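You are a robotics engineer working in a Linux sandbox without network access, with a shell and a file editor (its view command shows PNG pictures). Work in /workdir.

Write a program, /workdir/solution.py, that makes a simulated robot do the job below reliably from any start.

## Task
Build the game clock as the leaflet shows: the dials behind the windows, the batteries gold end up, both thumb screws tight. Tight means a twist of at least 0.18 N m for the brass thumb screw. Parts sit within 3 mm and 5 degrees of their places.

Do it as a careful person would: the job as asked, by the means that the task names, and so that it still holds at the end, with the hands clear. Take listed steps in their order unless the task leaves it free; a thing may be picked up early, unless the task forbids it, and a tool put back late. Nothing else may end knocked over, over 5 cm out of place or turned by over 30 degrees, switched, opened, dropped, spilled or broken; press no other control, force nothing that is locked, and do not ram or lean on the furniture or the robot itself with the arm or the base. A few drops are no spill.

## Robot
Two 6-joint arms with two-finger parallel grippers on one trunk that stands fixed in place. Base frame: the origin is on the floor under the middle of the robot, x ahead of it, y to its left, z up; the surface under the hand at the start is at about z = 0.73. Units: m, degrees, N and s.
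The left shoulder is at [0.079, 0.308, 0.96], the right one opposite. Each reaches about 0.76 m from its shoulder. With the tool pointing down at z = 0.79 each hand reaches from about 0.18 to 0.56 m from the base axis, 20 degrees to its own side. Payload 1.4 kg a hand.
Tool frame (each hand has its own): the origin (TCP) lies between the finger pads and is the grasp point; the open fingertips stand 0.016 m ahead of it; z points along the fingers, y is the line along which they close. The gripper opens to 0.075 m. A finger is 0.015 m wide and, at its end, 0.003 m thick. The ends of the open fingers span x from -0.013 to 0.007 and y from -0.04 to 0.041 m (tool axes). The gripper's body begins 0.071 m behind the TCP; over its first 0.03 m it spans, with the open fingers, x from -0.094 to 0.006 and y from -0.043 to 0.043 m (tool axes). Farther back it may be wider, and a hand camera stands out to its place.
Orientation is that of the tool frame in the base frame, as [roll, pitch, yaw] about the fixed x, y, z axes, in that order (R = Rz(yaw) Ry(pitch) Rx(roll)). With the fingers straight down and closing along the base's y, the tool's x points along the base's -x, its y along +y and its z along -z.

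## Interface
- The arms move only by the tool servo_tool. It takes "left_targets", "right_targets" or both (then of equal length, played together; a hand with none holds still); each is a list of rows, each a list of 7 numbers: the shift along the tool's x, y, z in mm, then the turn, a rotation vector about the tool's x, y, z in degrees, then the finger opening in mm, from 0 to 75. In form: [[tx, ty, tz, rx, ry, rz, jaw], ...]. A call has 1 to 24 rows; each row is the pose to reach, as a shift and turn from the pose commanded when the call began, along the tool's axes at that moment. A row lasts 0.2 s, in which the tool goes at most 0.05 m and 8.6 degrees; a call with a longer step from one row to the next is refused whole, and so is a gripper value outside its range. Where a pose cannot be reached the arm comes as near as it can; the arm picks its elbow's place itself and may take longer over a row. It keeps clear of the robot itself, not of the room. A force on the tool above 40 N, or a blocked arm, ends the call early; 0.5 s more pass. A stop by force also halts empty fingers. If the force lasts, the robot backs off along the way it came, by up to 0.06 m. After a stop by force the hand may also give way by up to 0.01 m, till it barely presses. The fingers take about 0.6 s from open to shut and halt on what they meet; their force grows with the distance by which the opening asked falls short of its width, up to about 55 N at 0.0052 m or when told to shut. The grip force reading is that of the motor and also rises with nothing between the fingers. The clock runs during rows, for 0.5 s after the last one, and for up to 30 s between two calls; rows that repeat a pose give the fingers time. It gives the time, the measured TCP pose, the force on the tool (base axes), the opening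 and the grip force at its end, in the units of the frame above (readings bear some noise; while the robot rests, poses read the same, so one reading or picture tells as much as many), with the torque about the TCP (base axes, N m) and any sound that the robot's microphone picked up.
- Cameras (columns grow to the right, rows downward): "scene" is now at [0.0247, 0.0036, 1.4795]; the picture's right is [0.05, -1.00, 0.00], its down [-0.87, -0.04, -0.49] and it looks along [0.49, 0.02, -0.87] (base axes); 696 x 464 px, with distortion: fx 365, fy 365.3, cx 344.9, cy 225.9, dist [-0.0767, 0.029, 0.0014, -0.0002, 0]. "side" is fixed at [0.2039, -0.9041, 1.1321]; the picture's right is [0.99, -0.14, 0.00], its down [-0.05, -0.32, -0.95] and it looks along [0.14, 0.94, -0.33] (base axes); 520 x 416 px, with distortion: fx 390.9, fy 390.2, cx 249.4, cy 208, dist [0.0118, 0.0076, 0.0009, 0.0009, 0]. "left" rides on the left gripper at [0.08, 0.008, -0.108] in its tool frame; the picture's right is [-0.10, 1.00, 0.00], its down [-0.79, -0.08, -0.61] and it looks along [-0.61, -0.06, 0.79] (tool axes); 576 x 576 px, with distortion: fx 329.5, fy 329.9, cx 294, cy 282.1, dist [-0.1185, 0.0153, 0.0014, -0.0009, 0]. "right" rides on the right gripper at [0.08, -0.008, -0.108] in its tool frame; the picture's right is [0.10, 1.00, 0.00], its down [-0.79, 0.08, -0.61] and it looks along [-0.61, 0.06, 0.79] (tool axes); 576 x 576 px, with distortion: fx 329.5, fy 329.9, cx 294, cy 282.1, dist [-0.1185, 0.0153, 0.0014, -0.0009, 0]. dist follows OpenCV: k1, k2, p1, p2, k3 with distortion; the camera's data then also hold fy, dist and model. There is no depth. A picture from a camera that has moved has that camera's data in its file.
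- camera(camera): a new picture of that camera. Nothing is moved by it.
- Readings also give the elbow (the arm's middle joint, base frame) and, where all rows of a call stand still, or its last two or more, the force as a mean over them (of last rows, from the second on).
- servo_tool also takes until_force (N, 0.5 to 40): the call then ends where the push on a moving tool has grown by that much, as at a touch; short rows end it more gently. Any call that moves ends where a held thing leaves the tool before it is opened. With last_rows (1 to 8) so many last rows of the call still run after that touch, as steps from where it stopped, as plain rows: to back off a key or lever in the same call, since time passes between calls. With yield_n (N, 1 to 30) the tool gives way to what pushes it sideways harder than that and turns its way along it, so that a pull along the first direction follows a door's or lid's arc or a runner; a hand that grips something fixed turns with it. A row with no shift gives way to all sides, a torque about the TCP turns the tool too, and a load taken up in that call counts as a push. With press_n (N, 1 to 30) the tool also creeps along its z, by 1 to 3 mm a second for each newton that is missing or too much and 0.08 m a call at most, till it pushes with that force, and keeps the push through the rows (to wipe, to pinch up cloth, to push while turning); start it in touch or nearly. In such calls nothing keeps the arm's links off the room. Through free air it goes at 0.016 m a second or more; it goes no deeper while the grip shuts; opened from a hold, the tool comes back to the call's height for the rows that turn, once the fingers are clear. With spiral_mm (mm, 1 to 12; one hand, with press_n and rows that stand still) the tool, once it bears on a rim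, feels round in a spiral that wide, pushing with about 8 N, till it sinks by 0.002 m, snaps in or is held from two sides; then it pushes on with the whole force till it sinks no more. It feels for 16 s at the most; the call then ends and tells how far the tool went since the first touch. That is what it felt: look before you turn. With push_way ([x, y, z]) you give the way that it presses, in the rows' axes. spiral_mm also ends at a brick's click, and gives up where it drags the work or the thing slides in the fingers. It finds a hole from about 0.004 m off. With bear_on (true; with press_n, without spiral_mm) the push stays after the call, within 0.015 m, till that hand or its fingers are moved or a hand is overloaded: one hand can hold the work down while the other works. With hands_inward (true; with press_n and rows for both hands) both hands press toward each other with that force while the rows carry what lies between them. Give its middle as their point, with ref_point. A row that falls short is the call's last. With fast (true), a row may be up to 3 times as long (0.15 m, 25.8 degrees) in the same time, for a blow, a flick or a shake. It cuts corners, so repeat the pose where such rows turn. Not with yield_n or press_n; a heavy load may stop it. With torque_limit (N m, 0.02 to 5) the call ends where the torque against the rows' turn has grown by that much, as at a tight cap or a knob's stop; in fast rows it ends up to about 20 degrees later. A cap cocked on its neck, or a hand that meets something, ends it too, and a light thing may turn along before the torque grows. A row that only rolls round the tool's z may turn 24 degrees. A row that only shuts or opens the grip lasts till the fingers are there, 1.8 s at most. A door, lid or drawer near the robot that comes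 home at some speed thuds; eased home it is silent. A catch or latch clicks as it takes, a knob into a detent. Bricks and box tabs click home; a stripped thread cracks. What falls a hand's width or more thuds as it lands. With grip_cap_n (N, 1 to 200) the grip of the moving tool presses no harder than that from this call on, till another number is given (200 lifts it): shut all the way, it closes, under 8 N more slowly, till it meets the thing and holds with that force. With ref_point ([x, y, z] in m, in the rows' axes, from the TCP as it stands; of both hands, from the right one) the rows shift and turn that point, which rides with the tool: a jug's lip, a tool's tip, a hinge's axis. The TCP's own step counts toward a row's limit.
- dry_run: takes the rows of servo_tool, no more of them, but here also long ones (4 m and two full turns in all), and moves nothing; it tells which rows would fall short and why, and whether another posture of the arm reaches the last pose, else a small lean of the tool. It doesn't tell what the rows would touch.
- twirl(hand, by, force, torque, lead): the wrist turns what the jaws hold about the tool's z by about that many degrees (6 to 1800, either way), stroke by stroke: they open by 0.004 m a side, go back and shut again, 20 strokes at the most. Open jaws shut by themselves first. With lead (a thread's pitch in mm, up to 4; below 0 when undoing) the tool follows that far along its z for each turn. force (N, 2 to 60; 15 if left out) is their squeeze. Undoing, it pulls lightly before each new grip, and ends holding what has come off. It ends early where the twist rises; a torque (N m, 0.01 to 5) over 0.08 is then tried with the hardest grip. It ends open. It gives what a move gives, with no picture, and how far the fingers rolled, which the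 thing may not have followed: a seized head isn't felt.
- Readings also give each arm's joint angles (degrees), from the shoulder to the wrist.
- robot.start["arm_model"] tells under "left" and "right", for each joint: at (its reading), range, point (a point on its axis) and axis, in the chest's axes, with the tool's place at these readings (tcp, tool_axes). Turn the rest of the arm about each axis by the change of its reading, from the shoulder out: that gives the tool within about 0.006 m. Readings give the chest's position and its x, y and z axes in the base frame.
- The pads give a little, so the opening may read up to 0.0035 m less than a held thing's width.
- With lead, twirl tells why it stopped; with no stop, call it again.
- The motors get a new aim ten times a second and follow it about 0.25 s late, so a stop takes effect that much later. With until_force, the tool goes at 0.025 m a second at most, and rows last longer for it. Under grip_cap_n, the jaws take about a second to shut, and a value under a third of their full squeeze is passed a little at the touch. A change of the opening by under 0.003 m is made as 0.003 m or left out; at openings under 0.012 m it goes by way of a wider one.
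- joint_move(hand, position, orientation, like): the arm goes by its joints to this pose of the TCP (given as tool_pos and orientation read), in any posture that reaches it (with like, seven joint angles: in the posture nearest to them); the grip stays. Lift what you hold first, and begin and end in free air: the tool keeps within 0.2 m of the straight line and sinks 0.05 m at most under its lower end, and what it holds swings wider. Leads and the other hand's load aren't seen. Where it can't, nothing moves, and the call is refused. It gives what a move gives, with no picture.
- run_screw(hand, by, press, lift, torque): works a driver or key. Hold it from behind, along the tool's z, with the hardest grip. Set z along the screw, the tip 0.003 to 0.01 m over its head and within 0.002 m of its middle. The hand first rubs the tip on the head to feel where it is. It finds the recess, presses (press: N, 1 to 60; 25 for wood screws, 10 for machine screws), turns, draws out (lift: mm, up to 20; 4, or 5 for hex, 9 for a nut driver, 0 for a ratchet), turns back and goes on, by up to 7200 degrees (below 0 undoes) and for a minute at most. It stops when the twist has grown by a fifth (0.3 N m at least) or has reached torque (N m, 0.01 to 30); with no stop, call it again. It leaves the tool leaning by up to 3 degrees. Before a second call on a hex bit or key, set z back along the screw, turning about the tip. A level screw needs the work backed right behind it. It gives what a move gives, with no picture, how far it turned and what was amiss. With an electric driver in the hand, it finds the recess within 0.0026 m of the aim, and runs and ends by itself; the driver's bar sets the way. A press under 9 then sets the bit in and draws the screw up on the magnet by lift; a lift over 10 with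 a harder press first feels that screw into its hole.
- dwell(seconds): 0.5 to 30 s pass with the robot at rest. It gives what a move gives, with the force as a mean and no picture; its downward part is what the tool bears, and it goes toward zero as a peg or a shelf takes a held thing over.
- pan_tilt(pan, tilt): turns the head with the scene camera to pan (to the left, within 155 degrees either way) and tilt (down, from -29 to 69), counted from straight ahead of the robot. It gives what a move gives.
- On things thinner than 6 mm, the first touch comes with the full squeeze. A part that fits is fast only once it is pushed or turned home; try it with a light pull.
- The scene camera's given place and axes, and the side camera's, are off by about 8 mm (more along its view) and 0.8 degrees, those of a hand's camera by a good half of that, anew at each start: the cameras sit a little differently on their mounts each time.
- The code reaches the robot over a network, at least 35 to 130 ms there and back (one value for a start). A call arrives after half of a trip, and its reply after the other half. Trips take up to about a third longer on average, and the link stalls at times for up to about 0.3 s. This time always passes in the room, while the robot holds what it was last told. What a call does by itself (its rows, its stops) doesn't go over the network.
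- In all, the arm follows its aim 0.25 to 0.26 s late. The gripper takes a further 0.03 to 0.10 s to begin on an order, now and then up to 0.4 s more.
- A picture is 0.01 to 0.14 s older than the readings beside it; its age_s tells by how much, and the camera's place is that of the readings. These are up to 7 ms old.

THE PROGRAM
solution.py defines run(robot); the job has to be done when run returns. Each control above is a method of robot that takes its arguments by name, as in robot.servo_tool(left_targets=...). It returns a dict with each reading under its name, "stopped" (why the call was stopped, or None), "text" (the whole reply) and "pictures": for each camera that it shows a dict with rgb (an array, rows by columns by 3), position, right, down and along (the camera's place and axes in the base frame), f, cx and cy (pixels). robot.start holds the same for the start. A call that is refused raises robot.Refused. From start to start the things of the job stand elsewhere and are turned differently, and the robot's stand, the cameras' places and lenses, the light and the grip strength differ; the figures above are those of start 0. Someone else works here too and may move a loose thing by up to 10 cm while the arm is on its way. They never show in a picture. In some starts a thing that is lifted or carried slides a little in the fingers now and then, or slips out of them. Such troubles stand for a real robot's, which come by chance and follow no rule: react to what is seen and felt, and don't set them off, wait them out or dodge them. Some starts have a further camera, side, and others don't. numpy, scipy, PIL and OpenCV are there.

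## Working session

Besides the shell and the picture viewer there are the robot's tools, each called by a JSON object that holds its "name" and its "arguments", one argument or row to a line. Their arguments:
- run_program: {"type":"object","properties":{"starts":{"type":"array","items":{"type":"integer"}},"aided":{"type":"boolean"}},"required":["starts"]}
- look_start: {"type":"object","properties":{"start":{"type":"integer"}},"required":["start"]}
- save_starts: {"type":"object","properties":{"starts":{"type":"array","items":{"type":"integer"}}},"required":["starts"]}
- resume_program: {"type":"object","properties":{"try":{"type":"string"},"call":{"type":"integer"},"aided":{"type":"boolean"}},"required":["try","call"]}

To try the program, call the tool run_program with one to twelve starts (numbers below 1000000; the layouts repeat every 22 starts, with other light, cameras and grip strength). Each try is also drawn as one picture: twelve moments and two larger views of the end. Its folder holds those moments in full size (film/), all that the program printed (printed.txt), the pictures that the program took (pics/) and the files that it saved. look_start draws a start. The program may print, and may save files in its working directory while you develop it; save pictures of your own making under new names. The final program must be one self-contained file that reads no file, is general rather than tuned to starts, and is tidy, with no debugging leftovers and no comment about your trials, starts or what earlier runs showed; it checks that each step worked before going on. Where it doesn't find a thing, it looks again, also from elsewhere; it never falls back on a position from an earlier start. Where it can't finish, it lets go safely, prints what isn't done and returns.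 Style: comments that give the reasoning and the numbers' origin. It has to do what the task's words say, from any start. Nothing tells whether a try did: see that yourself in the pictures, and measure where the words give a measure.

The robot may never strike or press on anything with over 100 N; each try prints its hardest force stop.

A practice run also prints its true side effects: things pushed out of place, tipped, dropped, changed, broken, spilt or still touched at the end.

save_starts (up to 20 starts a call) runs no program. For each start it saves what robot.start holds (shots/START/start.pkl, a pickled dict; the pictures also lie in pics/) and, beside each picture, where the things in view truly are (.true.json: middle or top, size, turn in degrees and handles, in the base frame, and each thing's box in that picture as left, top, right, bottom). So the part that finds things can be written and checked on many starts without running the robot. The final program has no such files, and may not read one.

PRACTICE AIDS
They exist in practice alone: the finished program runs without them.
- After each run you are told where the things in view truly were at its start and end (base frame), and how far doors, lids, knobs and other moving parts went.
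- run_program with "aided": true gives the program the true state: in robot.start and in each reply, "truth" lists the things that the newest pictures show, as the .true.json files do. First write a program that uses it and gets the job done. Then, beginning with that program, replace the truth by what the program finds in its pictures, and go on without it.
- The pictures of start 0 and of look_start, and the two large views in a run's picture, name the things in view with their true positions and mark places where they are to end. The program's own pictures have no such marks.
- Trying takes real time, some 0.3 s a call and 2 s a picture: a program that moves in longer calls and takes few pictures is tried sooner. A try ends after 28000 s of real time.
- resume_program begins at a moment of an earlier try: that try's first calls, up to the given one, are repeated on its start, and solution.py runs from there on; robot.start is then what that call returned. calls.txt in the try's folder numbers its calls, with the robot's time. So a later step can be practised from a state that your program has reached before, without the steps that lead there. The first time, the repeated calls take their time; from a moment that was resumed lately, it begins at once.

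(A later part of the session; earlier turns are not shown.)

```bash
cd /workdir && wc -l src/*.py && cat src/80_handling.py
```

```text
    37 src/00_head.py
    75 src/10_geometry.py
    56 src/20_kinematics.py
   138 src/30_shapes.py
   116 src/35_parts.py
   347 src/40_vision.py
   131 src/45_arm.py
   516 src/50_world.py
    53 src/55_ground.py
   314 src/60_motion.py
   102 src/65_looking.py
   123 src/70_grips.py
   382 src/75_planning.py
   415 src/80_handling.py
   434 src/85_job.py
  3239 total
# ------------------------------------------------------------------------------- handling

# Weights in N, from how far the arm sags under them.
WEIGHTS = {"case": 7.0, "top": 1.0, "movement": 0.6, "pane": 0.5}
SWUNG = 12 * DEG  # a part that leans so much over its seat has swung round in the fingers


class Carry:
    """Carries out one Move: takes the thing up, and sets it down or into its seat."""

    def __init__(self, world, move, thing):
        self.world, self.move, self.thing, self.hand, self.arm = world, move, thing, move.hand, move.hand.arm

    def pads(self):
        return self.arm.tool() @ pose(p=PAD * Z)

    def shown(self, thing):
        return thing in self.world.things and thing.seen == self.world.pictures

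    def grip(self, rise=0.0, lead=3.0):
        """The tool's pose at the thing, or above it; ahead of a rolling one by a move's time."""
        return shifted(like(self.thing.kind, self.thing.ahead(lead), self.move.start) @ self.move.approach, rise * Z)

    def approach(self):
        """Comes down on the thing in stages. Each picture shows whether it is still there, and
        the nearer ones where it is to a fraction of a millimetre."""
        hand, thing = self.hand, self.thing
        hand.grip(self.move.opening)
        planned, sightings = self.grip(), []
        for stage in range(3):
            if stage == 0:
                high = hand.raised(self.arm.angles(self.grip(RISE)), 0.07)
                if hand.clearance(high[None])[0] < 0.01:
                    continue
                hand.travel(high)
            elif stage == 1:
                hand.travel(self.arm.angles(self.grip(RISE)))
            else:
                hand.glide(self.grip(0.012))
            belief, blocked = thing.belief, stage == 2 and self.arm.tool()[2, 3] > self.grip(0.018)[2, 3]
            if room(self.arm.q) < 8 * DEG:
                # An arm that is almost stretched may stand 6 mm from where it is read.
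                thing.play = self.world.doubt(thing, spread(4, 0.5))
            hand.look()
            if blocked:
                raise Trouble(f"something is in the way above the {thing.kind}", thing)
            # The pane hardly shows edge on, but its holder does.
            sightings.append(stage > 0 and (self.shown(thing) or self.shown(thing.parent)))
            change = gap(planned, self.grip())
            say("  look", stage, self.shown(thing), thing.hidden, change, *[thing.speed] * bool(thing.speed.any()))  # DEV
            if thing not in self.world.things or thing.belief < belief:
                raise Trouble(f"the {thing.kind} is not where it was", thing)
            if norm(change[:3]) > 8 * MM + 2 * FETCH * norm(thing.speed) or norm(change[3:]) > 8 * DEG:
                raise Trouble(f"the {thing.kind} lies otherwise than it seemed")
        if not any(sightings) and thing not in self.world.excused:
            raise Trouble(f"the {thing.kind} can't be made out from above it", thing)

    def pick(self):
        world, hand, thing, move = self.world, self.hand, self.thing, self.move
        self.approach()
        # The joints stick, so the hand lands a millimetre or two off; by much more if it meets
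        # something. Across the fingers there is the most room for that.
        bias = np.zeros(6)
        for tolerance in (1.8 * MM, 2.2 * MM, 2.6 * MM, 3.2 * MM):
            hand.glide(self.grip() @ nudge(bias), 3 * MM, free=False)
            miss = gap(self.grip(lead=0.6), self.arm.tool())
            say("  miss", miss)  # DEV
            if norm(miss[:3] * (1, 0.6, 1)) < tolerance + 0.5 * norm(thing.speed):
                break
            hand.glide(self.grip(0.012))
            bias[:3] -= 0.6 * np.clip(miss[:3], -3 * MM, 3 * MM)
        else:
            raise Trouble(f"the hand does not get down to the {thing.kind}", thing)
        hand.grip(0)
        say("  width %.1f of %.1f, %.0f N" % (self.arm.width / MM, move.width / MM, hand.reply[self.arm.name + "_grip_force"]))  # DEV
        # The pads give by up to 3.5 mm.
        if not max(move.width - 4 * MM, move.width / 3) < self.arm.width < move.width + 2.5 * MM:
            hand.grip(move.opening)
            world.unsettle(thing, spread((3, 3, 0.1), (0.1, 0.1, 5)))
            raise Trouble(f"the fingers did not close on the {thing.kind} as they should", thing)
        # The pads centre the thing and turn it flat to them; along them it stays as it was.
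        pads, ideal = self.pads(), self.arm.tool() @ inv(move.tool)
        stood = like(thing.kind, thing.pose(), move.start)
        off = gap(pads, stood @ move.approach @ inv(move.tool) @ inv(ideal) @ pads) * (1, 0, 1, 0, 1, 0)
        held = pads @ nudge(off) @ inv(pads) @ ideal
        if thing.kind == "pane" and thing.parent:
            world.sought.discard("pane")
            world.reset(thing.parent, held @ inv(stood) @ thing.parent.pose(), spread((3, 3, 0.2), (0.2, 0.2, 3)))
        hand.span, hand.balks, hand.snags, thing.belief = self.arm.width, 0, 0, 4
        hand.gripped = inv(self.arm.tool()) @ held
        self.as_gripped()
        self.weigh(sum(WEIGHTS.get(t.kind, 0.2) for t in [thing] + world.children(thing)))
        hand.glide(shifted(self.arm.tool(), RISE * Z), 4 * MM)
        self.check_hold()

    def as_gripped(self):
        """Takes the thing to sit as it was gripped. The pane's wide faces let it turn only half
        as much as other things, and it swings only where it has been pushed on a wall."""
        world, thing = self.world, self.thing
        turn, sway = (0.5, 1.5 * (1 + self.hand.balks)) if thing.kind == "pane" else (1, 7)
        doubt = spread((1, 0.3, 1), np.multiply(turn, (0.7, 1.5, 0.7)))
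        world.reset(thing, self.arm.tool() @ self.hand.gripped, doubt, self.arm, self.pads())
        thing.play = world.doubt(thing, spread((3, 0.1, 3), (0.3 * turn, sway, 0.3 * turn)), self.pads())

    def weigh(self, load):
        """The links bend unseen under a load, by about 0.4 degrees under the case."""
        self.world.moved(self.arm, abs(load - self.hand.load) * 8 * DEG)
        self.hand.load = load

    def check_hold(self):
        """Looks at the thing in the fingers, where it may have slid. Tells whether it showed."""
        thing, before = self.thing, self.thing.local
        if self.hand.lost_hold():
            raise Trouble(f"the {thing.kind} slipped out of the fingers")
        if thing.kind == "pane":
            # It shows only edge on, and the errors of such pictures would add up.
            self.as_gripped()
        self.world.unsettle(thing, spread((0.4, 0.03, 0.4), (0.05, 0.5, 0.05)), self.pads())
        self.hand.look()
        if thing.kind == "pane" and not self.shown(thing):
            thing.local = before
        say("  hold", self.shown(thing), thing.hidden, "case", self.shown(self.world.case), gap(self.hand.gripped if thing.kind == "pane" else before, thing.local))  # DEV
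        return self.shown(thing)

    def aim(self, T):
        """The tool's pose that brings the thing to pose T."""
        return T @ inv(like(self.thing.kind, self.thing.local, inv(self.move.tool)))

    def let_go(self, parent, rise):
        hand = self.hand
        self.weigh(0)
        self.world.attach(self.thing, parent)
        hand.grip(self.move.width + NARROW)
        # A finger that lies under the thing has to be drawn out lengthwise.
        tool = self.arm.tool()
        away = shifted(tool, rise * (Z if workable(tool) else -tool[:3, 2]))
        try:
            hand.glide(away, 4 * MM, free=False)
        except Stopped:
            # The robot also stops where a finger that still brushed the thing comes off it.
            hand.glide(away, 4 * MM, free=False)

    def put(self):
        """Sets the thing down on the table, and opens only when the table bears it."""
        world, hand, thing, goal = self.world, self.hand, self.thing, self.move.goal
        hand.travel(self.arm.angles(self.aim(shifted(goal, RISE * Z))))
        self.check_hold()
        others = world.obstacles()
        if nearest(apply(goal, thing.shape.body)[None], np.zeros(len(thing.shape.body)), others, 0.01)[0] < 2 * MM:
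            raise Trouble(f"the place for the {thing.kind} is no longer free")
        hand.glide(self.aim(shifted(goal, 0.01 * Z)))
        hand.glide(self.aim(shifted(goal, -3 * MM * Z)), 2 * MM, free=False)
        if hand.load > 1:
            self.weigh(0)
            hand.glide(self.aim(shifted(goal, -3 * MM * Z)), free=False)
        say("  down", gap(self.aim(goal), self.arm.tool()))  # DEV
        # If it is held up time and again, it is on the table after all, but not as it seems to be.
        high = thing.pose()[2, 3] > goal[2, 3] + 7 * MM
        hand.snags += high
        if high and hand.snags < 3:
            raise Trouble(f"something is under the {thing.kind}")
        self.let_go(None, RISE)
        world.reset(thing, goal, spread((3, 3, 0.2), (0.3, 0.3, 4)))
        thing.failures.clear()
        if thing is not world.case and (high or thing.belief < 3 or not workable(self.arm.tool())):
            world.forget(thing)
        hand.look()
        say("  put", self.shown(thing), gap(goal, thing.pose()))  # DEV

    def sweep(self, poses):
        """Leads the thing down into the first of these poses, through the others, and up again.
        It bears down with 1 N, or it would ride up on what it drags."""
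        hand = self.hand
        hand.travel(self.arm.angles(self.aim(shifted(poses[0], RISE * Z))))
        self.check_hold()
        hand.glide(self.aim(poses[0]), 3 * MM, free=False)
        load, hand.load = hand.load, -1
        try:
            for T in poses:
                hand.glide(self.aim(T), 3 * MM, free=False)
                say("  swept", (self.arm.tool() - self.aim(T))[:3, 3] / MM)  # DEV
        finally:
            hand.load = load
        hand.glide(self.aim(shifted(poses[-1], RISE * Z)), free=False)

    def insert(self, seat):
        """Puts the thing into its seat, and lets go once it is in."""
        world, hand, thing, case = self.world, self.hand, self.thing, self.world.case
        local, drop = seat.poses[self.move.end], seat.drop[self.move.end, self.move.grip]

        def aim(height, aside=np.zeros(3)):
            return self.aim(case.pose() @ shifted(local @ pose(about(Z, aside[2])), (*aside[:2], height)))

        found, planned = case.seen >= world.pictures - 1, aim(0)
        for stage in range(2):
            if stage:
                hand.glide(aim(seat.mouth + 5 * MM))
            else:
                hand.travel(self.arm.angles(aim(seat.over + 8 * MM * (seat.kind != "pane"))))
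            belief = case.belief
            self.check_hold()
            found = self.shown(case) or not stage and self.peek(aim(seat.over + 0.015)) or found
            # A poor fit in plain view is a warning; if it comes back, it is the light's doing.
            misfits = not self.shown(case) and not case.hidden
            if case.belief < belief or stage and (misfits or not found) and case not in world.excused:
                raise Trouble("the case is not where it was", case)
            change = gap(planned, aim(0))
            if norm(change[:3]) > 15 * MM or norm(change[3:]) > 8 * DEG:
                raise Trouble(f"the case has moved, or the {thing.kind} in the fingers")
            if not stage and norm(seat.misfit(case, thing)[:2]) > 3 * MM:
                hand.travel(self.arm.angles(aim(seat.over)))
        if thing.belief < 3:
            hand.balks += 1
            raise Trouble(f"the {thing.kind} does not look right in the fingers")
        felt = self.thread(seat, local) if seat.kind == "pane" else np.zeros(3)
        if not (self.peck(seat, aim, drop, felt) and self.check_depth(seat)):
            height = seat.misfit(case, thing)[2]
            hand.glide(shifted(self.arm.tool(), max(seat.over - height, 0.01) * Z), free=False)
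            raise Trouble(f"the {thing.kind} does not go in", case)
        seat.entered = True
        self.let_go(case, seat.over - drop)
        seat.fill(world, thing)

    def thread(self, seat, local):
        """Brings the pane into the case's mouth, which is only 2 mm longer, and up to the front wall.

        The corner nearer to the fingers dips in first, well clear of the walls, and slides along to
        the end wall; then the other follows. Returns how far off the walls were felt to be.
        """
        case, felt = self.world.case, np.zeros(3)
        side = np.sign((inv(case.pose()) @ self.pads())[0, 3])
        corner = shifted(seat.local, side * self.thing.shape.high[0] * X)

        def aim(along, back, depth, tilt):
            tilted = corner @ pose(about(Y, side * tilt * DEG)) @ inv(corner) @ local
            return self.aim(case.pose() @ shifted(tilted, np.array([side * along, back, -depth]) * MM + seat.mouth * Z))

        # The post between the movements ends 12 mm down. Each wall is aimed past by about 3 mm.
        # A failure hints that the pane sits askew in the fingers, so it is tilted more after one.
        tilt = 5 if self.hand.balks % 2 else 3
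        stages = np.array([aim(-4, 3.5, -5, tilt), aim(-4, 3.5, 5, tilt), aim(4, 3.5, 5, tilt), aim(4, 3.5, 6, 0),
                           aim(2, -3.5, 6, 0)])
        if room(self.arm.angles(stages)).min() > 0:
            for stage in stages:
                self.hand.glide(stage, 2.5 * MM, free=False)
                say("  thread", seat.misfit(case, self.thing))  # DEV
            felt[:2] = np.clip(seat.misfit(case, self.thing)[:2] - (side * MM / 2, 0), -3 * MM, 3 * MM)
        return felt

    def check_depth(self, seat):
        """The hand also gets down if the thing slides or swings in it, or goes down beside the case."""
        self.check_hold()
        off = seat.misfit(self.world.case, self.thing)
        say("  depth", off)  # DEV
        return norm(off[:2]) < 5.5 * MM and off[2] < seat.inside + 2 * MM and norm(off[3:]) < SWUNG

    def peek(self, hover):
        """Looks past a thing that hides the case, from one side or the other. Tells if it showed."""
        case = self.world.case
        asides = self.arm.angles(shifted(hover, np.outer((0.07, -0.07, 0.11, -0.11), case.pose()[:3, 1])))
        clear = self.hand.clearance(asides, carried=self.hand.burden()) > 5 * MM
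        for q in asides[clear & (room(asides) > 6 * DEG)][:3]:
            if self.hand.route(self.arm.q, q, self.hand.burden()):
                self.hand.travel(q)
                self.check_hold()
                if self.shown(case):
                    return True
        return False

    def peck(self, seat, aim, drop, felt):
        """Works the thing down to the height at which it may be let go. Tells if it got there.

        Each stroke aims 8 mm past where the thing was held up, which presses with about 3 N.
        If it does not get on, it is lifted and tried again: where it landed tells how to aim
        better, and after a few tries the aim wanders outward, in case the pictures misled.
        """
        hand, level, stalls, way, reach = self.hand, seat.mouth, 0, [], 8 * MM
        if (height := seat.misfit(self.world.case, self.thing)[2]) < level - 3.5 * MM:
            level, reach = height, 16 * MM
        # The pane is kept leaning on the front wall. Many strokes would swing it in the fingers.
        bias, strokes = (felt - 1.5 * MM * Y, 18) if seat.kind == "pane" else (felt.copy(), 40)
        # A round part may lean along the pads, which is also the way that the camera judges worst.
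        along = np.cross((inv(self.world.case.pose()) @ self.arm.tool())[:3, 1], Z)
        stretch = np.eye(3) + np.outer(along, along) * 0.5 * (1 + hand.balks) * (seat.kind in ROUND)
        for count in range(strokes):
            # Steps of the golden angle fill a disc evenly.
            wander = max(stalls - 3, 0) ** 0.5 * stretch @ np.array(
                [0.5 * MM * np.cos(2.4 * stalls), 0.5 * MM * np.sin(2.4 * stalls), 0.15 * DEG * np.sin(stalls)])
            start = aim(level + 4 * MM, wander + bias) if stalls else self.arm.tool()
            way.append(hand.straight(start, aim(max(level - reach, drop - 3 * MM), wander + bias), 2.5 * MM))
            hand.follow(np.vstack(way), free=False)
            now = seat.misfit(self.world.case, self.thing)
            say("  peck", count, "mouth %.1f drop %.1f" % (seat.mouth / MM, drop / MM), now)  # DEV
            if hand.lost_hold():
                break
            if now[2] < drop + 1.5 * MM or stalls >= 2 and now[2] < seat.inside:
                return True
            if now[2] < level - 3.5 * MM:
                # It has gone in, so this is where the opening is.
                way, reach, level, stalls = [], 16 * MM, now[2], 0
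                bias[:2] += wander[:2]
                continue
            bias[:2] -= 0.4 * np.clip((now[:3] - wander - felt)[:2], -3 * MM, 3 * MM)
            if norm(bias - felt) > 9 * MM:
                # It is caught from the side, and more of this would drag the case along.
                break
            self.world.unsettle(self.world.case, spread((0.3, 0.3, 0), (0, 0, 0.15)))
            if stalls % 4 == 1 or stalls and now[2] < level - 1.5 * MM:
                self.check_hold()
                now = seat.misfit(self.world.case, self.thing)
                if norm(now[3:]) > SWUNG:
                    break
            way, reach, level, stalls = [], 8 * MM, now[2], stalls + 1
            way.append(hand.straight(self.arm.tool(), shifted(self.arm.tool(), 5 * MM * Z)))
        return False


class Twirl:
    """Runs a thumb screw down with the fingers, stroke by stroke, and tightens it."""
    PITCH, TRAVEL = 1.0 * MM, 6.3 * MM  # from where it stands on its thread, to the top's face
    NEEDED, SCATTER = 0.18, 0.04  # N m: the task's twist, and how far a reading may be off

    def __init__(self, world, seat, hand, tool, poses):
        self.world, self.seat, self.screw, self.hand, self.arm = world, seat, seat.thing, hand, hand.arm
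        # 2 mm deeper than a pinch, so that the pads cover the whole rim.
        self.tool, self.first, self.span = shifted(tool, -2 * MM * Z), poses[0, :3, :3], (len(poses) - 1) * 15 * DEG
        self.opening = 23.6 * MM + STROKE_GAP
        self.hold = np.eye(4)  # where the fingers took hold, against where they should have
        self.idle = [0.07]  # torques read while the screw ran freely: mostly the wrist's own friction

    def aim(self, angle, rise=0.0):
        """The tool's pose so far into a stroke. The screw turns clockwise, seen from above."""
        foot = (*self.seat.local[:2, 3], self.screw.local[2, 3] + rise)
        return self.world.case.pose() @ pose(about(Z, -np.asarray(angle)) @ self.first, foot) @ self.tool

    def roll(self, start, end, **options):
        """Rolls about the screw: shut, as the fingers took hold, and 1 mm down; open, as is best."""
        angles = np.linspace(start, end, int(abs(end - start) / (7.2 * DEG)) + 2)[1:]
        tools = self.aim(angles) if self.hand.jaw else self.aim(angles, -MM) @ self.hold
        self.hand.follow(self.arm.angles(tools), free=len(angles) > 3, **options)
        return self.hand.reply[self.arm.name + "_ft_torque"][2]

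    def look(self):
        """The wrist has to circle the screw, which may drag the case along by some millimetres."""
        world, case = self.world, self.world.case
        before, belief = case.pose(), case.belief
        world.unsettle(case, spread((1.5, 1.5, 0), (0, 0, 0.8)))
        world.unsettle(self.screw, spread((0, 0, 0.3), 0))
        self.hand.look()
        say("  screw", self.screw.seen == world.pictures, case.seen == world.pictures, self.seat.misfit(case, self.screw), gap(before, case.pose())[[0, 1, 5]].round(4) * 1000, gap(self.aim(0), self.arm.tool()))  # DEV
        if case.belief < belief or norm(gap(before, case.pose())[:3]) > 0.015:
            raise Trouble("the case is not where it was", case)

    def take_hold(self):
        if norm(gap(self.aim(0), self.arm.tool())[:3]) > 3 * MM:
            self.hand.glide(self.aim(0), 3 * MM, free=False)
        self.hand.grip(0)
        if self.arm.width < 19 * MM:
            raise Trouble("the fingers missed a screw's head", self.screw)
        self.hold, self.screw.belief = inv(self.aim(0)) @ self.arm.tool(), 4

    def firm_up(self):
        """Turns on in steps of 3 degrees. Returns the twist that was surely reached, and the turn.

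        From about 0.2 N m on the case would turn with the screw, so the hand bears down with 6 N.
        """
        twists, sure, self.hand.load = [0] * 4, 0, -6
        try:
            for angle in np.arange(3 * DEG, min(self.span, 30 * DEG), 3 * DEG):
                twists.append(self.roll(angle - 3 * DEG, angle) - np.median(self.idle))
                sure = max(sure, min(twists[-2:]) - self.SCATTER, np.mean(twists[-5:]) - self.SCATTER / 2)
                if sure > self.NEEDED + 0.03:
                    break
        finally:
            self.hand.load = 0
        say("  twists " + " ".join("%.2f" % t for t in twists[4:]), "idle %.2f" % np.median(self.idle), gap(self.aim(angle), self.arm.tool()))  # DEV
        self.roll(angle, angle)
        self.world.unsettle(self.world.case, spread(0, (0, 0, angle / DEG / 5)), self.screw.pose())
        return sure, angle

    def run(self):
        """Tells whether the screw met any resistance."""
        hand, seat, screw = self.hand, self.seat, self.screw
        hand.grip(self.opening)
        hand.travel(self.arm.angles(self.aim(0, 0.025)))
        self.look()
        hand.glide(self.aim(0, 0.012))
        self.look()
        lowest, turned, firm = seat.local[2, 3] - self.TRAVEL, 0, 0
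        # Half as many turns again as it takes.
        while turned < 1.5 * 2 * np.pi * self.TRAVEL / self.PITCH and firm < 4:
            self.take_hold()
            if firm:
                twist, angle = self.firm_up()
                seat.twist = max(seat.twist, twist)
                firm = 4 if twist > self.NEEDED else firm + 1 if twist > 0.07 else 0
            else:
                try:
                    torque, angle = self.roll(0, self.span, torque_limit=0.2), self.span
                    firm = int(torque > np.median(self.idle) + 0.12)
                    self.idle += [torque] * (not firm)
                except Stopped:
                    firm, angle = 1, norm(gap(self.aim(0), self.arm.tool())[3:])
            screw.local[2, 3] = max(screw.local[2, 3] - self.PITCH * angle / (2 * np.pi), lowest)
            hand.grip(self.opening)
            turned += angle
            if firm < 4:
                self.roll(angle, 0)
                self.look()
        say("  turned %.0f" % (turned / DEG))  # DEV
        hand.glide(shifted(self.arm.tool(), 0.025 * Z), 4 * MM, free=False)
        self.look()
        if 0.07 < seat.twist < self.NEEDED:
            raise Trouble("a screw does not get tight", screw)
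        return seat.twist > 0.07
```

```bash
cd /workdir && cat src/85_job.py
```

```text
# ------------------------------------------------------------------------------------ job

class Builder:
    """Goes through the leaflet, one move at a time, and picks itself up when one goes wrong."""
    PATIENCE = 12  # moves, good or bad, that one step of the leaflet may take

    def __init__(self, robot):
        self.world = World(robot.start)
        self.hands = [Hand(robot, self.world, arm) for arm in self.world.arms]
        self.scout, self.planner = Scout(self.world, self.hands), Planner(self.world, self.hands)
        self.seats = self.planner.seats
        self.active = self.hands[0]  # the hand that moved last
        self.site = None  # where the case is to go, and the parts that are in the way there
        self.placed = False  # the case stands where it can be worked on
        self.shoves = 4  # how often a part may still be shoved before its turn
        self.home, self.hauls = None, 0  # where the pane's holder stood if it was drawn in; moves to put it back
        self.closed = 0  # the number of seats that are shut in, the top's included
        self.vain = 0  # searches in a row that have found nothing

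    def use(self, hand):
        """Gives the table to one hand."""
        self.active = next(other for other in self.hands if other is not hand)
        self.active.park()
        self.active = hand
        return hand

    def laden(self):
        """The hand that holds something; if neither does, the active one."""
        return next((hand for hand in (self.active, *self.hands) if hand.held()), self.active)

    def todo(self):
        return [seat for seat in self.seats[self.closed:] if seat.thing is None]

    def loose(self):
        seated = [seat.thing for seat in self.seats]
        return [t for t in self.world.things if t.kind in PINCHES and t.kind != "case" and t not in seated]

    # -- finding things

    def missing(self, seats):
        """The kinds of which fewer have been seen twice than these seats need."""
        kinds = [seat.kind for seat in seats]
        known = [t.kind for t in self.loose() if (t if t.root() else t.parent or t).belief > 1]
        cases = [self.world.case] if self.world.case else self.world.named("case")
        return {kind for kind in kinds if known.count(kind) < kinds.count(kind)} | \
            (set() if any(case.belief > 1 for case in cases) else {"case"})

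    def survey(self):
        """Looks over the table with both hands in turn, until all parts are known and a further
        picture would add less than about 250 square cm."""
        for hand in self.hands:
            hand.grip(0)
            hand.look()
        gains = [np.inf]
        for turns in range(10):
            hand = self.use(self.hands[turns % 2])
            gains += [self.scout.sweep(hand) for _ in range(4)]
            if turns and not self.missing(self.seats) and max(gains[-5], gains[-1]) < 45:
                break

    def nearest_hand(self, point):
        return min(self.hands, key=lambda hand: norm(hand.arm.base[:3, 3] - point)
                   - 0.1 * (hand is self.active) + (hand.held() is not None))

    def inspect(self, thing, **options):
        """Looks at a thing from elsewhere, with the hand that is nearer. Tells if it showed."""
        return self.scout.inspect(self.use(self.nearest_hand(thing.middle())), thing, **options)

    def seek(self, seats):
        """Looks for what these seats lack: again at all that was seen but once, and over the
        table, beginning where it has been forgotten. Tells whether all is found."""
        world, checked, sweeps = self.world, [], 0
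        while (missing := self.missing(seats)) and sweeps < 18:
            world.astray = missing - {"case", "pane"}
            glimpsed = [t for t in world.children(None)
                        if t.belief == 1 and t.kind.removesuffix(" holder") in missing and t not in checked]
            if glimpsed and len(checked) < 8:
                checked.append(glimpsed[0])
                self.inspect(glimpsed[0])
                continue
            # The hands take turns of three pictures. After one turn each, all is looked at anew.
            if sweeps == 6:
                self.scout.covered[:], self.scout.lure = 0, 1.0
            self.scout.sweep(self.use(self.hands[self.hands.index(self.active) - (sweeps % 3 == 0 < sweeps)]))
            sweeps += 1
        world.astray = set()
        return not missing

    def find(self, seats):
        self.vain = 0 if self.seek(seats) else self.vain + 1
        if self.vain:
            raise Trouble("not found: " + ", ".join(self.missing(seats)))

    def choose_case(self):
        """Settles which thing is the case, and makes sure which side its windows are on."""
        self.find([])
        case = self.world.named("case")[0]
        for _ in range(4):
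            if case.facing < 3 and case in self.world.things:
                self.inspect(case)
        say("facing %.1f" % case.facing)  # DEV
        if case not in self.world.things or case.facing < 1:
            raise Trouble("the case's windows can't be made out")
        self.world.case = case

    # -- moving things

    def take(self, thing, plan):
        """Begins the next move of a plan (cost, Move) by taking the thing up. Returns its Carry."""
        cost, move = plan
        if not np.isfinite(cost):
            raise Trouble(f"there is no way to bring the {thing.kind} to its place", thing)
        say(thing.kind, move.hand.arm.name, "cost %.1f" % cost, move.end, "tilt %.0f/%.0f" % tuple(angle_between(np.array([move.start @ move.tool, move.goal @ move.tool])[:, :3, 2], -Z) / DEG), "skew %.0f" % (norm(gap(move.tool, move.approach)[3:]) / DEG), "t", move.hand.reply["time_s"])  # DEV
        self.use(move.hand)
        carry = Carry(self.world, move, thing)
        if not thing.root():
            try:
                carry.pick()
            except Trouble:
                thing.failures.append(move.start @ move.approach)
                raise
        return carry

    def carry(self, thing, plan, seat=None):
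        """Makes the next move of a plan. Tells whether that reached the goal."""
        carry, move = self.take(thing, plan), plan[1]
        if seat and move.end is not None:
            try:
                carry.insert(seat)
            except Trouble:
                seat.failures.append(move)
                move.hand.balks += 1
                raise
        else:
            carry.put()
        self.world.excused = []
        return move.end is not None

    def set_down(self, thing):
        """Puts a thing on the table, wherever there is room."""
        anywhere = np.zeros((1, 2, len(self.planner.grips[thing.kind].tool)))
        self.carry(thing, self.planner.plan(thing, thing.pose()[None], anywhere, aside=True))

    def shove(self, thing, gone=()):
        """Pushes a stuck part elsewhere, where it has to be found anew. Tells if there is a way."""
        if not (plan := self.planner.shove(thing, gone)):
            return False
        hand, start, end = plan
        say("shove", thing.kind, hand.arm.name, np.round(thing.middle() / MM), "by", np.round((end - start)[:3, 3] / MM), "tilt %.0f" % (angle_between(start[:3, 2], -Z) / DEG))  # DEV
        before = thing.middle()
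        self.use(hand).grip(0)
        hand.travel(hand.arm.angles(shifted(start, RISE * Z)))
        hand.look()
        if thing not in self.world.things or norm(thing.middle() - before) > 8 * MM:
            raise Trouble(f"the {thing.kind} is not where it was", thing)
        start, end = shifted(np.array([start, end]), thing.middle() - before)
        hand.glide(start, 3 * MM, free=False)
        self.world.forget(thing)
        self.scout.forget(end[:3, 3], 0.12)
        hand.glide(end, 3 * MM, free=False)
        hand.glide(shifted(end, 0.15 * (start - end)[:3, 3] + RISE * Z), free=False)
        hand.look()
        return True

    def haul(self, home=None):
        """Makes one move toward swinging the pane's holder within reach, or back to its home."""
        self.find([seat for seat in self.seats if seat.kind == "rocker"])
        world, holder, hook = self.world, self.world.named("pane holder")[0], self.world.named("rocker")[0]
        if not self.inspect(holder):
            raise Trouble("the pane's holder is not where it was", holder)
        way, costs, end, blockers = self.planner.haul(holder, home, hook, self.loose())
        say("haul", np.round(way[[0, -1], 0, :3, 3] / MM).tolist(), np.isfinite(costs).sum(), [t.kind for t in blockers])  # DEV
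        if blockers:
            return self.set_down(blockers[0])
        carry = self.take(hook, self.planner.plan(hook, way[0], costs))
        if carry.move.end is None:
            return carry.put()
        self.home = holder.pose() if self.home is None else self.home
        carry.sweep(way[:, carry.move.end])
        world.reset(holder, like("pane", end, holder.pose()), spread((15, 15, 0.2), (0.2, 0.2, 8)))
        self.set_down(hook)
        self.inspect(holder)
        say("  hauled", holder.seen == world.pictures, gap(like("pane", end, holder.pose()), holder.pose()))  # DEV

    def put_back(self):
        """Makes one move to turn the pane's holder back to within half of the task's 30 degrees."""
        self.hauls += 1
        T = self.world.named("pane holder")[0].pose()
        say("  off", gap(like("pane", self.home, T), T))  # DEV
        if norm(gap(like("pane", self.home, T), T)[3:]) < 15 * DEG:
            self.home, self.planner.reserved = None, []
        else:
            self.haul(self.home)

    def choose_site(self):
        """The case mostly stands too far out for the hands to work in it. Parts that are stuck
        for good are freed first, while there is still room round them."""
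        self.seek(self.todo())
        gone = [self.world.case] + self.loose()
        for thing in self.loose():
            idle = self.shoves and not self.laden().held()
            if idle and (thing.parent or thing).belief > 1 and self.planner.stuck(thing, gone):
                if thing.kind == "pane":
                    return self.haul()
                self.shoves -= 1
                if self.shove(thing, gone):
                    return
        self.site = self.planner.site(self.world.case, self.todo(), self.loose())
        self.placed = self.site is None
        say("site", self.site and (np.round(self.site[0][:2, 3], 3), round(np.arctan2(self.site[0][1, 0], self.site[0][0, 0]) / DEG), [t.kind for t in self.site[1]]), np.round(self.planner.dev, 1))  # DEV

    def move_case(self):
        """Makes one move toward that. After trouble, the site is chosen anew."""
        case, planner, (site, blockers) = self.world.case, self.planner, self.site
        self.site = None
        if blockers:
            thing = blockers[0]
            seat = next(seat for seat in self.seats if seat.kind == thing.kind)
            if thing in self.world.things:
                self.carry(thing, planner.plan(thing, *planner.puts(thing, seat, site), [(case.shape, site)], True))
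            self.site = site, blockers[1:]
        else:
            self.placed = self.carry(case, planner.plan(case, *planner.picks(case, site)))
            self.site = None if self.placed else (site, [])

    def install(self, seat):
        """Makes one move toward filling a seat."""
        if seat.deep and seat.entered and not self.seek([other for other in self.todo() if other.kind == seat.kind]):
            # The part is nowhere else, so it is in there, unless the pictures say otherwise.
            seat.thing, seat.entered = self.world.add(seat.kind, np.eye(4), spread(0, 0)), False
            return self.confirm(seat)
        self.find([seat])
        things = [t for t in self.loose() if t.kind == seat.kind]
        things = [t for t in things if t.root()] or things
        for thing in things:
            if not thing.root() and seat.holds(self.world.case, thing):
                seat.thing = thing
                return self.confirm(seat)
        plans = [self.planner.topple(t) if t.kind == "rocker" and abs(t.pose()[2, 2]) < 0.5 else
                 self.planner.plan(t, *self.planner.puts(t, seat, self.world.case.pose())) for t in things]
        best = np.argmin([plan[0] + 3 * (t.belief < 2) for t, plan in zip(things, plans)])
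        if not np.isfinite(plans[best][0]):
            if seat.kind != "pane" and any(self.planner.stuck(thing) and self.shove(thing) for thing in things):
                return
            for thing in things:
                thing.failures.clear()
            # It may be the case's place that stands in the way.
            self.placed = self.closed > 0
        if self.carry(things[best], plans[best], seat):
            self.confirm(seat)

    def confirm(self, seat, felt=True):
        """Looks whether a part sits in its seat; if not, it is a loose part again.

        The pictures vote. If the hand felt it go in, a draw will do; and in a deep seat, where
        little shows, that feeling counts as much as a picture.
        """
        world, thing, against, good = self.world, seat.thing, 0, 0
        world.astray = {thing.kind} if thing.shape in STEMMED else set()
        for n in range(4):
            seat.fill(world, thing)
            if n:
                self.inspect(thing, distance=0.17)
            else:
                self.active.look()
            say("  seated", thing.seen == world.pictures, thing.hidden, thing.belief, seat.misfit(world.case, thing))  # DEV
            holds = seat.holds(world.case, thing)
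            against, good = against + (not holds), good + (holds and thing.seen == world.pictures)
            unopposed = felt and not against and (n > (thing.shape in STEMMED) or thing.hidden)
            if good > against or against == 2 or unopposed:
                break
        if against > good + (seat.deep if felt else -1):
            self.unseat(seat)
            raise Trouble(f"the {thing.kind} is not in its seat", thing)
        if thing.parent is None:
            seat.fill(world, thing)
        thing.play, thing.belief, world.astray = None, 4, set()
        if all(other.kind != seat.kind for other in self.todo()):
            world.sought.discard(seat.kind)
            for spare in [t for t in self.loose() if t.kind == seat.kind]:
                world.forget(spare)
        if seat.kind == "top":
            self.close_case(seat)

    def unseat(self, seat):
        self.world.attach(seat.thing, None)
        self.world.sought.add(seat.kind)
        seat.thing = None

    def close_case(self, seat):
        """From here on the case and its top are one thing, and nothing inside shows."""
        world, case = self.world, self.world.case
        for thing in world.children(case):
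            world.forget(thing)
        case.kind, case.shape = "closed case", SHAPES["closed case"]
        world.sought = world.sought - {"case"} | {"closed case"}
        self.closed = self.seats.index(seat) + 1

    def tighten(self, seat):
        hand, tool, poses = self.planner.stroke(seat.thing)
        say("twirl", hand.arm.name, "tilt %.0f" % (angle_between(tool[:3, 2], -Z) / DEG), "stroke", 15 * len(poses) - 15, "t", hand.reply["time_s"])  # DEV
        screw = seat.thing
        if not Twirl(self.world, seat, self.use(hand), tool, poses).run():
            # It has not caught its thread, so it is taken out and set in again.
            seat.fill(self.world, screw)
            self.unseat(seat)
            self.carry(screw, self.planner.plan(screw, *self.planner.puts(screw, seat, self.world.case.pose())), seat)

    # -- when something goes wrong

    def recover(self, suspect):
        """Backs off, and finds out where the suspected thing, or one that fell, is now."""
        world, hand, seat = self.world, self.active, None
        world.excused, world.astray = [], set()
        if hand.lost_hold():
            suspect, hand.load = hand.held(), 0
            print(f"The {suspect.kind} was dropped.")
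            self.scout.forget(suspect.middle(), 0.25)
            if suspect is world.case:
                world.reset(suspect, pose(suspect.pose()[:3, :3], (*suspect.pose()[:2, 3], TABLE)), spread(10, 3))
                suspect.belief = 1
            elif seat := next((seat for seat in self.todo() if seat.deep and seat.under(world.case, suspect)), None):
                seat.fill(world, suspect)
                seat.entered = True
            else:
                world.forget(suspect)
        if not hand.held() and hand.arm.width > hand.jaw + 2 * MM:
            hand.grip(hand.arm.width + NARROW)
        if hand.arm.tool()[2, 3] < TABLE + 0.2:
            hand.rise(0.07)
        if seat:
            self.confirm(seat, felt=False)
        elif suspect is not None and not suspect.root():
            self.scout.forget(suspect.middle(), 0.15)
            if suspect.kind == "pane" and suspect in world.things:
                suspect = suspect.parent or suspect
            before = suspect.pose()
            for _ in range(2):
                if suspect not in world.things or self.inspect(suspect):
                    if norm(gap(before, suspect.pose())[:3]) < 4 * MM:
                        world.excused = [suspect] + world.children(suspect)
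                    break
            else:
                suspect.belief = min(suspect.belief, 1) - 1
                if suspect.parent is None and suspect is not world.case:
                    world.forget(suspect)

    # -- the whole job

    def next_step(self):
        """The name of the first step that is still to do, and a function that makes one move of it."""
        world = self.world
        if world.case is None:
            return "finding the case", self.choose_case
        todo, held = self.todo(), self.laden().held()
        # A part that will not go in may sit otherwise in the fingers than it seems to. But the pane
        # stays in the hand, since it could not be taken up again.
        wanted = held and self.placed and todo and held.kind == todo[0].kind and self.laden().balks < 2
        if held and held.kind != "pane" and not wanted:
            return f"putting down the {held.kind}", lambda: self.set_down(held)
        if world.case.belief < 2:
            return "finding the case", lambda: self.find([])
        for seat in self.seats[self.closed:]:
            if seat.thing and seat.thing.belief <= 0 and not held and seat.twist < Twirl.NEEDED:
                return f"checking the {seat.kind}", lambda: self.confirm(seat)
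        if self.home is not None and self.seats[0].thing and not held and self.hauls < 8:
            return "putting the pane's holder back", self.put_back
        if not self.placed:
            return ("moving the case", self.move_case) if self.site else ("choosing its place", self.choose_site)
        if todo:
            return f"the {todo[0].kind} (part {self.seats.index(todo[0]) + 1})", lambda: self.install(todo[0])
        for seat in self.seats[-2:]:
            if seat.twist < Twirl.NEEDED:
                return f"tightening screw {self.seats.index(seat) - 8}", lambda: self.tighten(seat)
        return None, None

    def build(self):
        tries = {}
        while (step := self.next_step())[0]:
            name, move = step
            tries[name] = tries.get(name, 0) + 1
            if tries[name] > self.PATIENCE or self.vain > 3:
                print(f"Giving up on {name}.")
                return
            self.mark(name)  # DEV
            self.attempt(move)

    def attempt(self, move):
        """Makes a move; after trouble it recovers, and from trouble in that as well."""
        for _ in range(3):
            try:
                return move()
            except (Trouble, ArithmeticError, AttributeError, LookupError, TypeError, ValueError) as trouble:
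                # Numbers that make no sense come from a wrong belief too; a fresh look mends both.
                print(f"Trouble: {trouble}.")
                if not isinstance(trouble, Trouble): __import__("traceback").print_exc(file=__import__("sys").stdout); print("CRASH")  # DEV
                move = lambda suspect=getattr(trouble, "thing", None): self.recover(suspect)

    def abandon(self, thing):
        """The last resort: lowers a thing where it hangs, as far as there is room, and lets it go."""
        hand = self.active = self.hands[self.world.arms.index(thing.parent)]
        tool, height = hand.arm.tool(), apply(thing.pose(), thing.shape.body)[:, 2].min() - TABLE
        path = hand.straight(tool, shifted(tool, -height * Z))
        if (free := np.cumprod(hand.clearance(path, carried=hand.burden()) > 0).sum()):
            hand.follow(path[:free], free=False)
        self.world.forget(thing)
        hand.load = 0
        hand.grip(hand.arm.width + NARROW)
        hand.rise(0.1)

    def finish(self):
        """Puts down what is held, takes the hands clear and says how things stand."""
        for way in [self.set_down] * 4 + [self.abandon]:
            for hand in self.hands:
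                if hand.held():
                    self.attempt(lambda: way(hand.held()))
        for hand in sorted(self.hands, key=lambda hand: hand is not self.active):
            self.active = hand
            self.attempt(hand.park)
        undone = [f"the {seat.kind} is not in" for seat in self.todo()]
        undone += ["a screw is not tight" for seat in self.seats[-2:] if seat.thing and seat.twist < Twirl.NEEDED]
        undone += ["the pane's holder is not back in its place"] * (self.home is not None)
        twists = " and ".join(f"{seat.twist:.2f}" for seat in self.seats[-2:])
        print("Not done: " + "; ".join(undone) if undone else f"The clock is built; its screws took over {twists} N m.")

    def mark(self, *a):  # DEV
        pass  # DEV


def run(robot):
    builder = Builder(robot)
    builder.attempt(builder.survey)
    builder.build()
    builder.finish()
```

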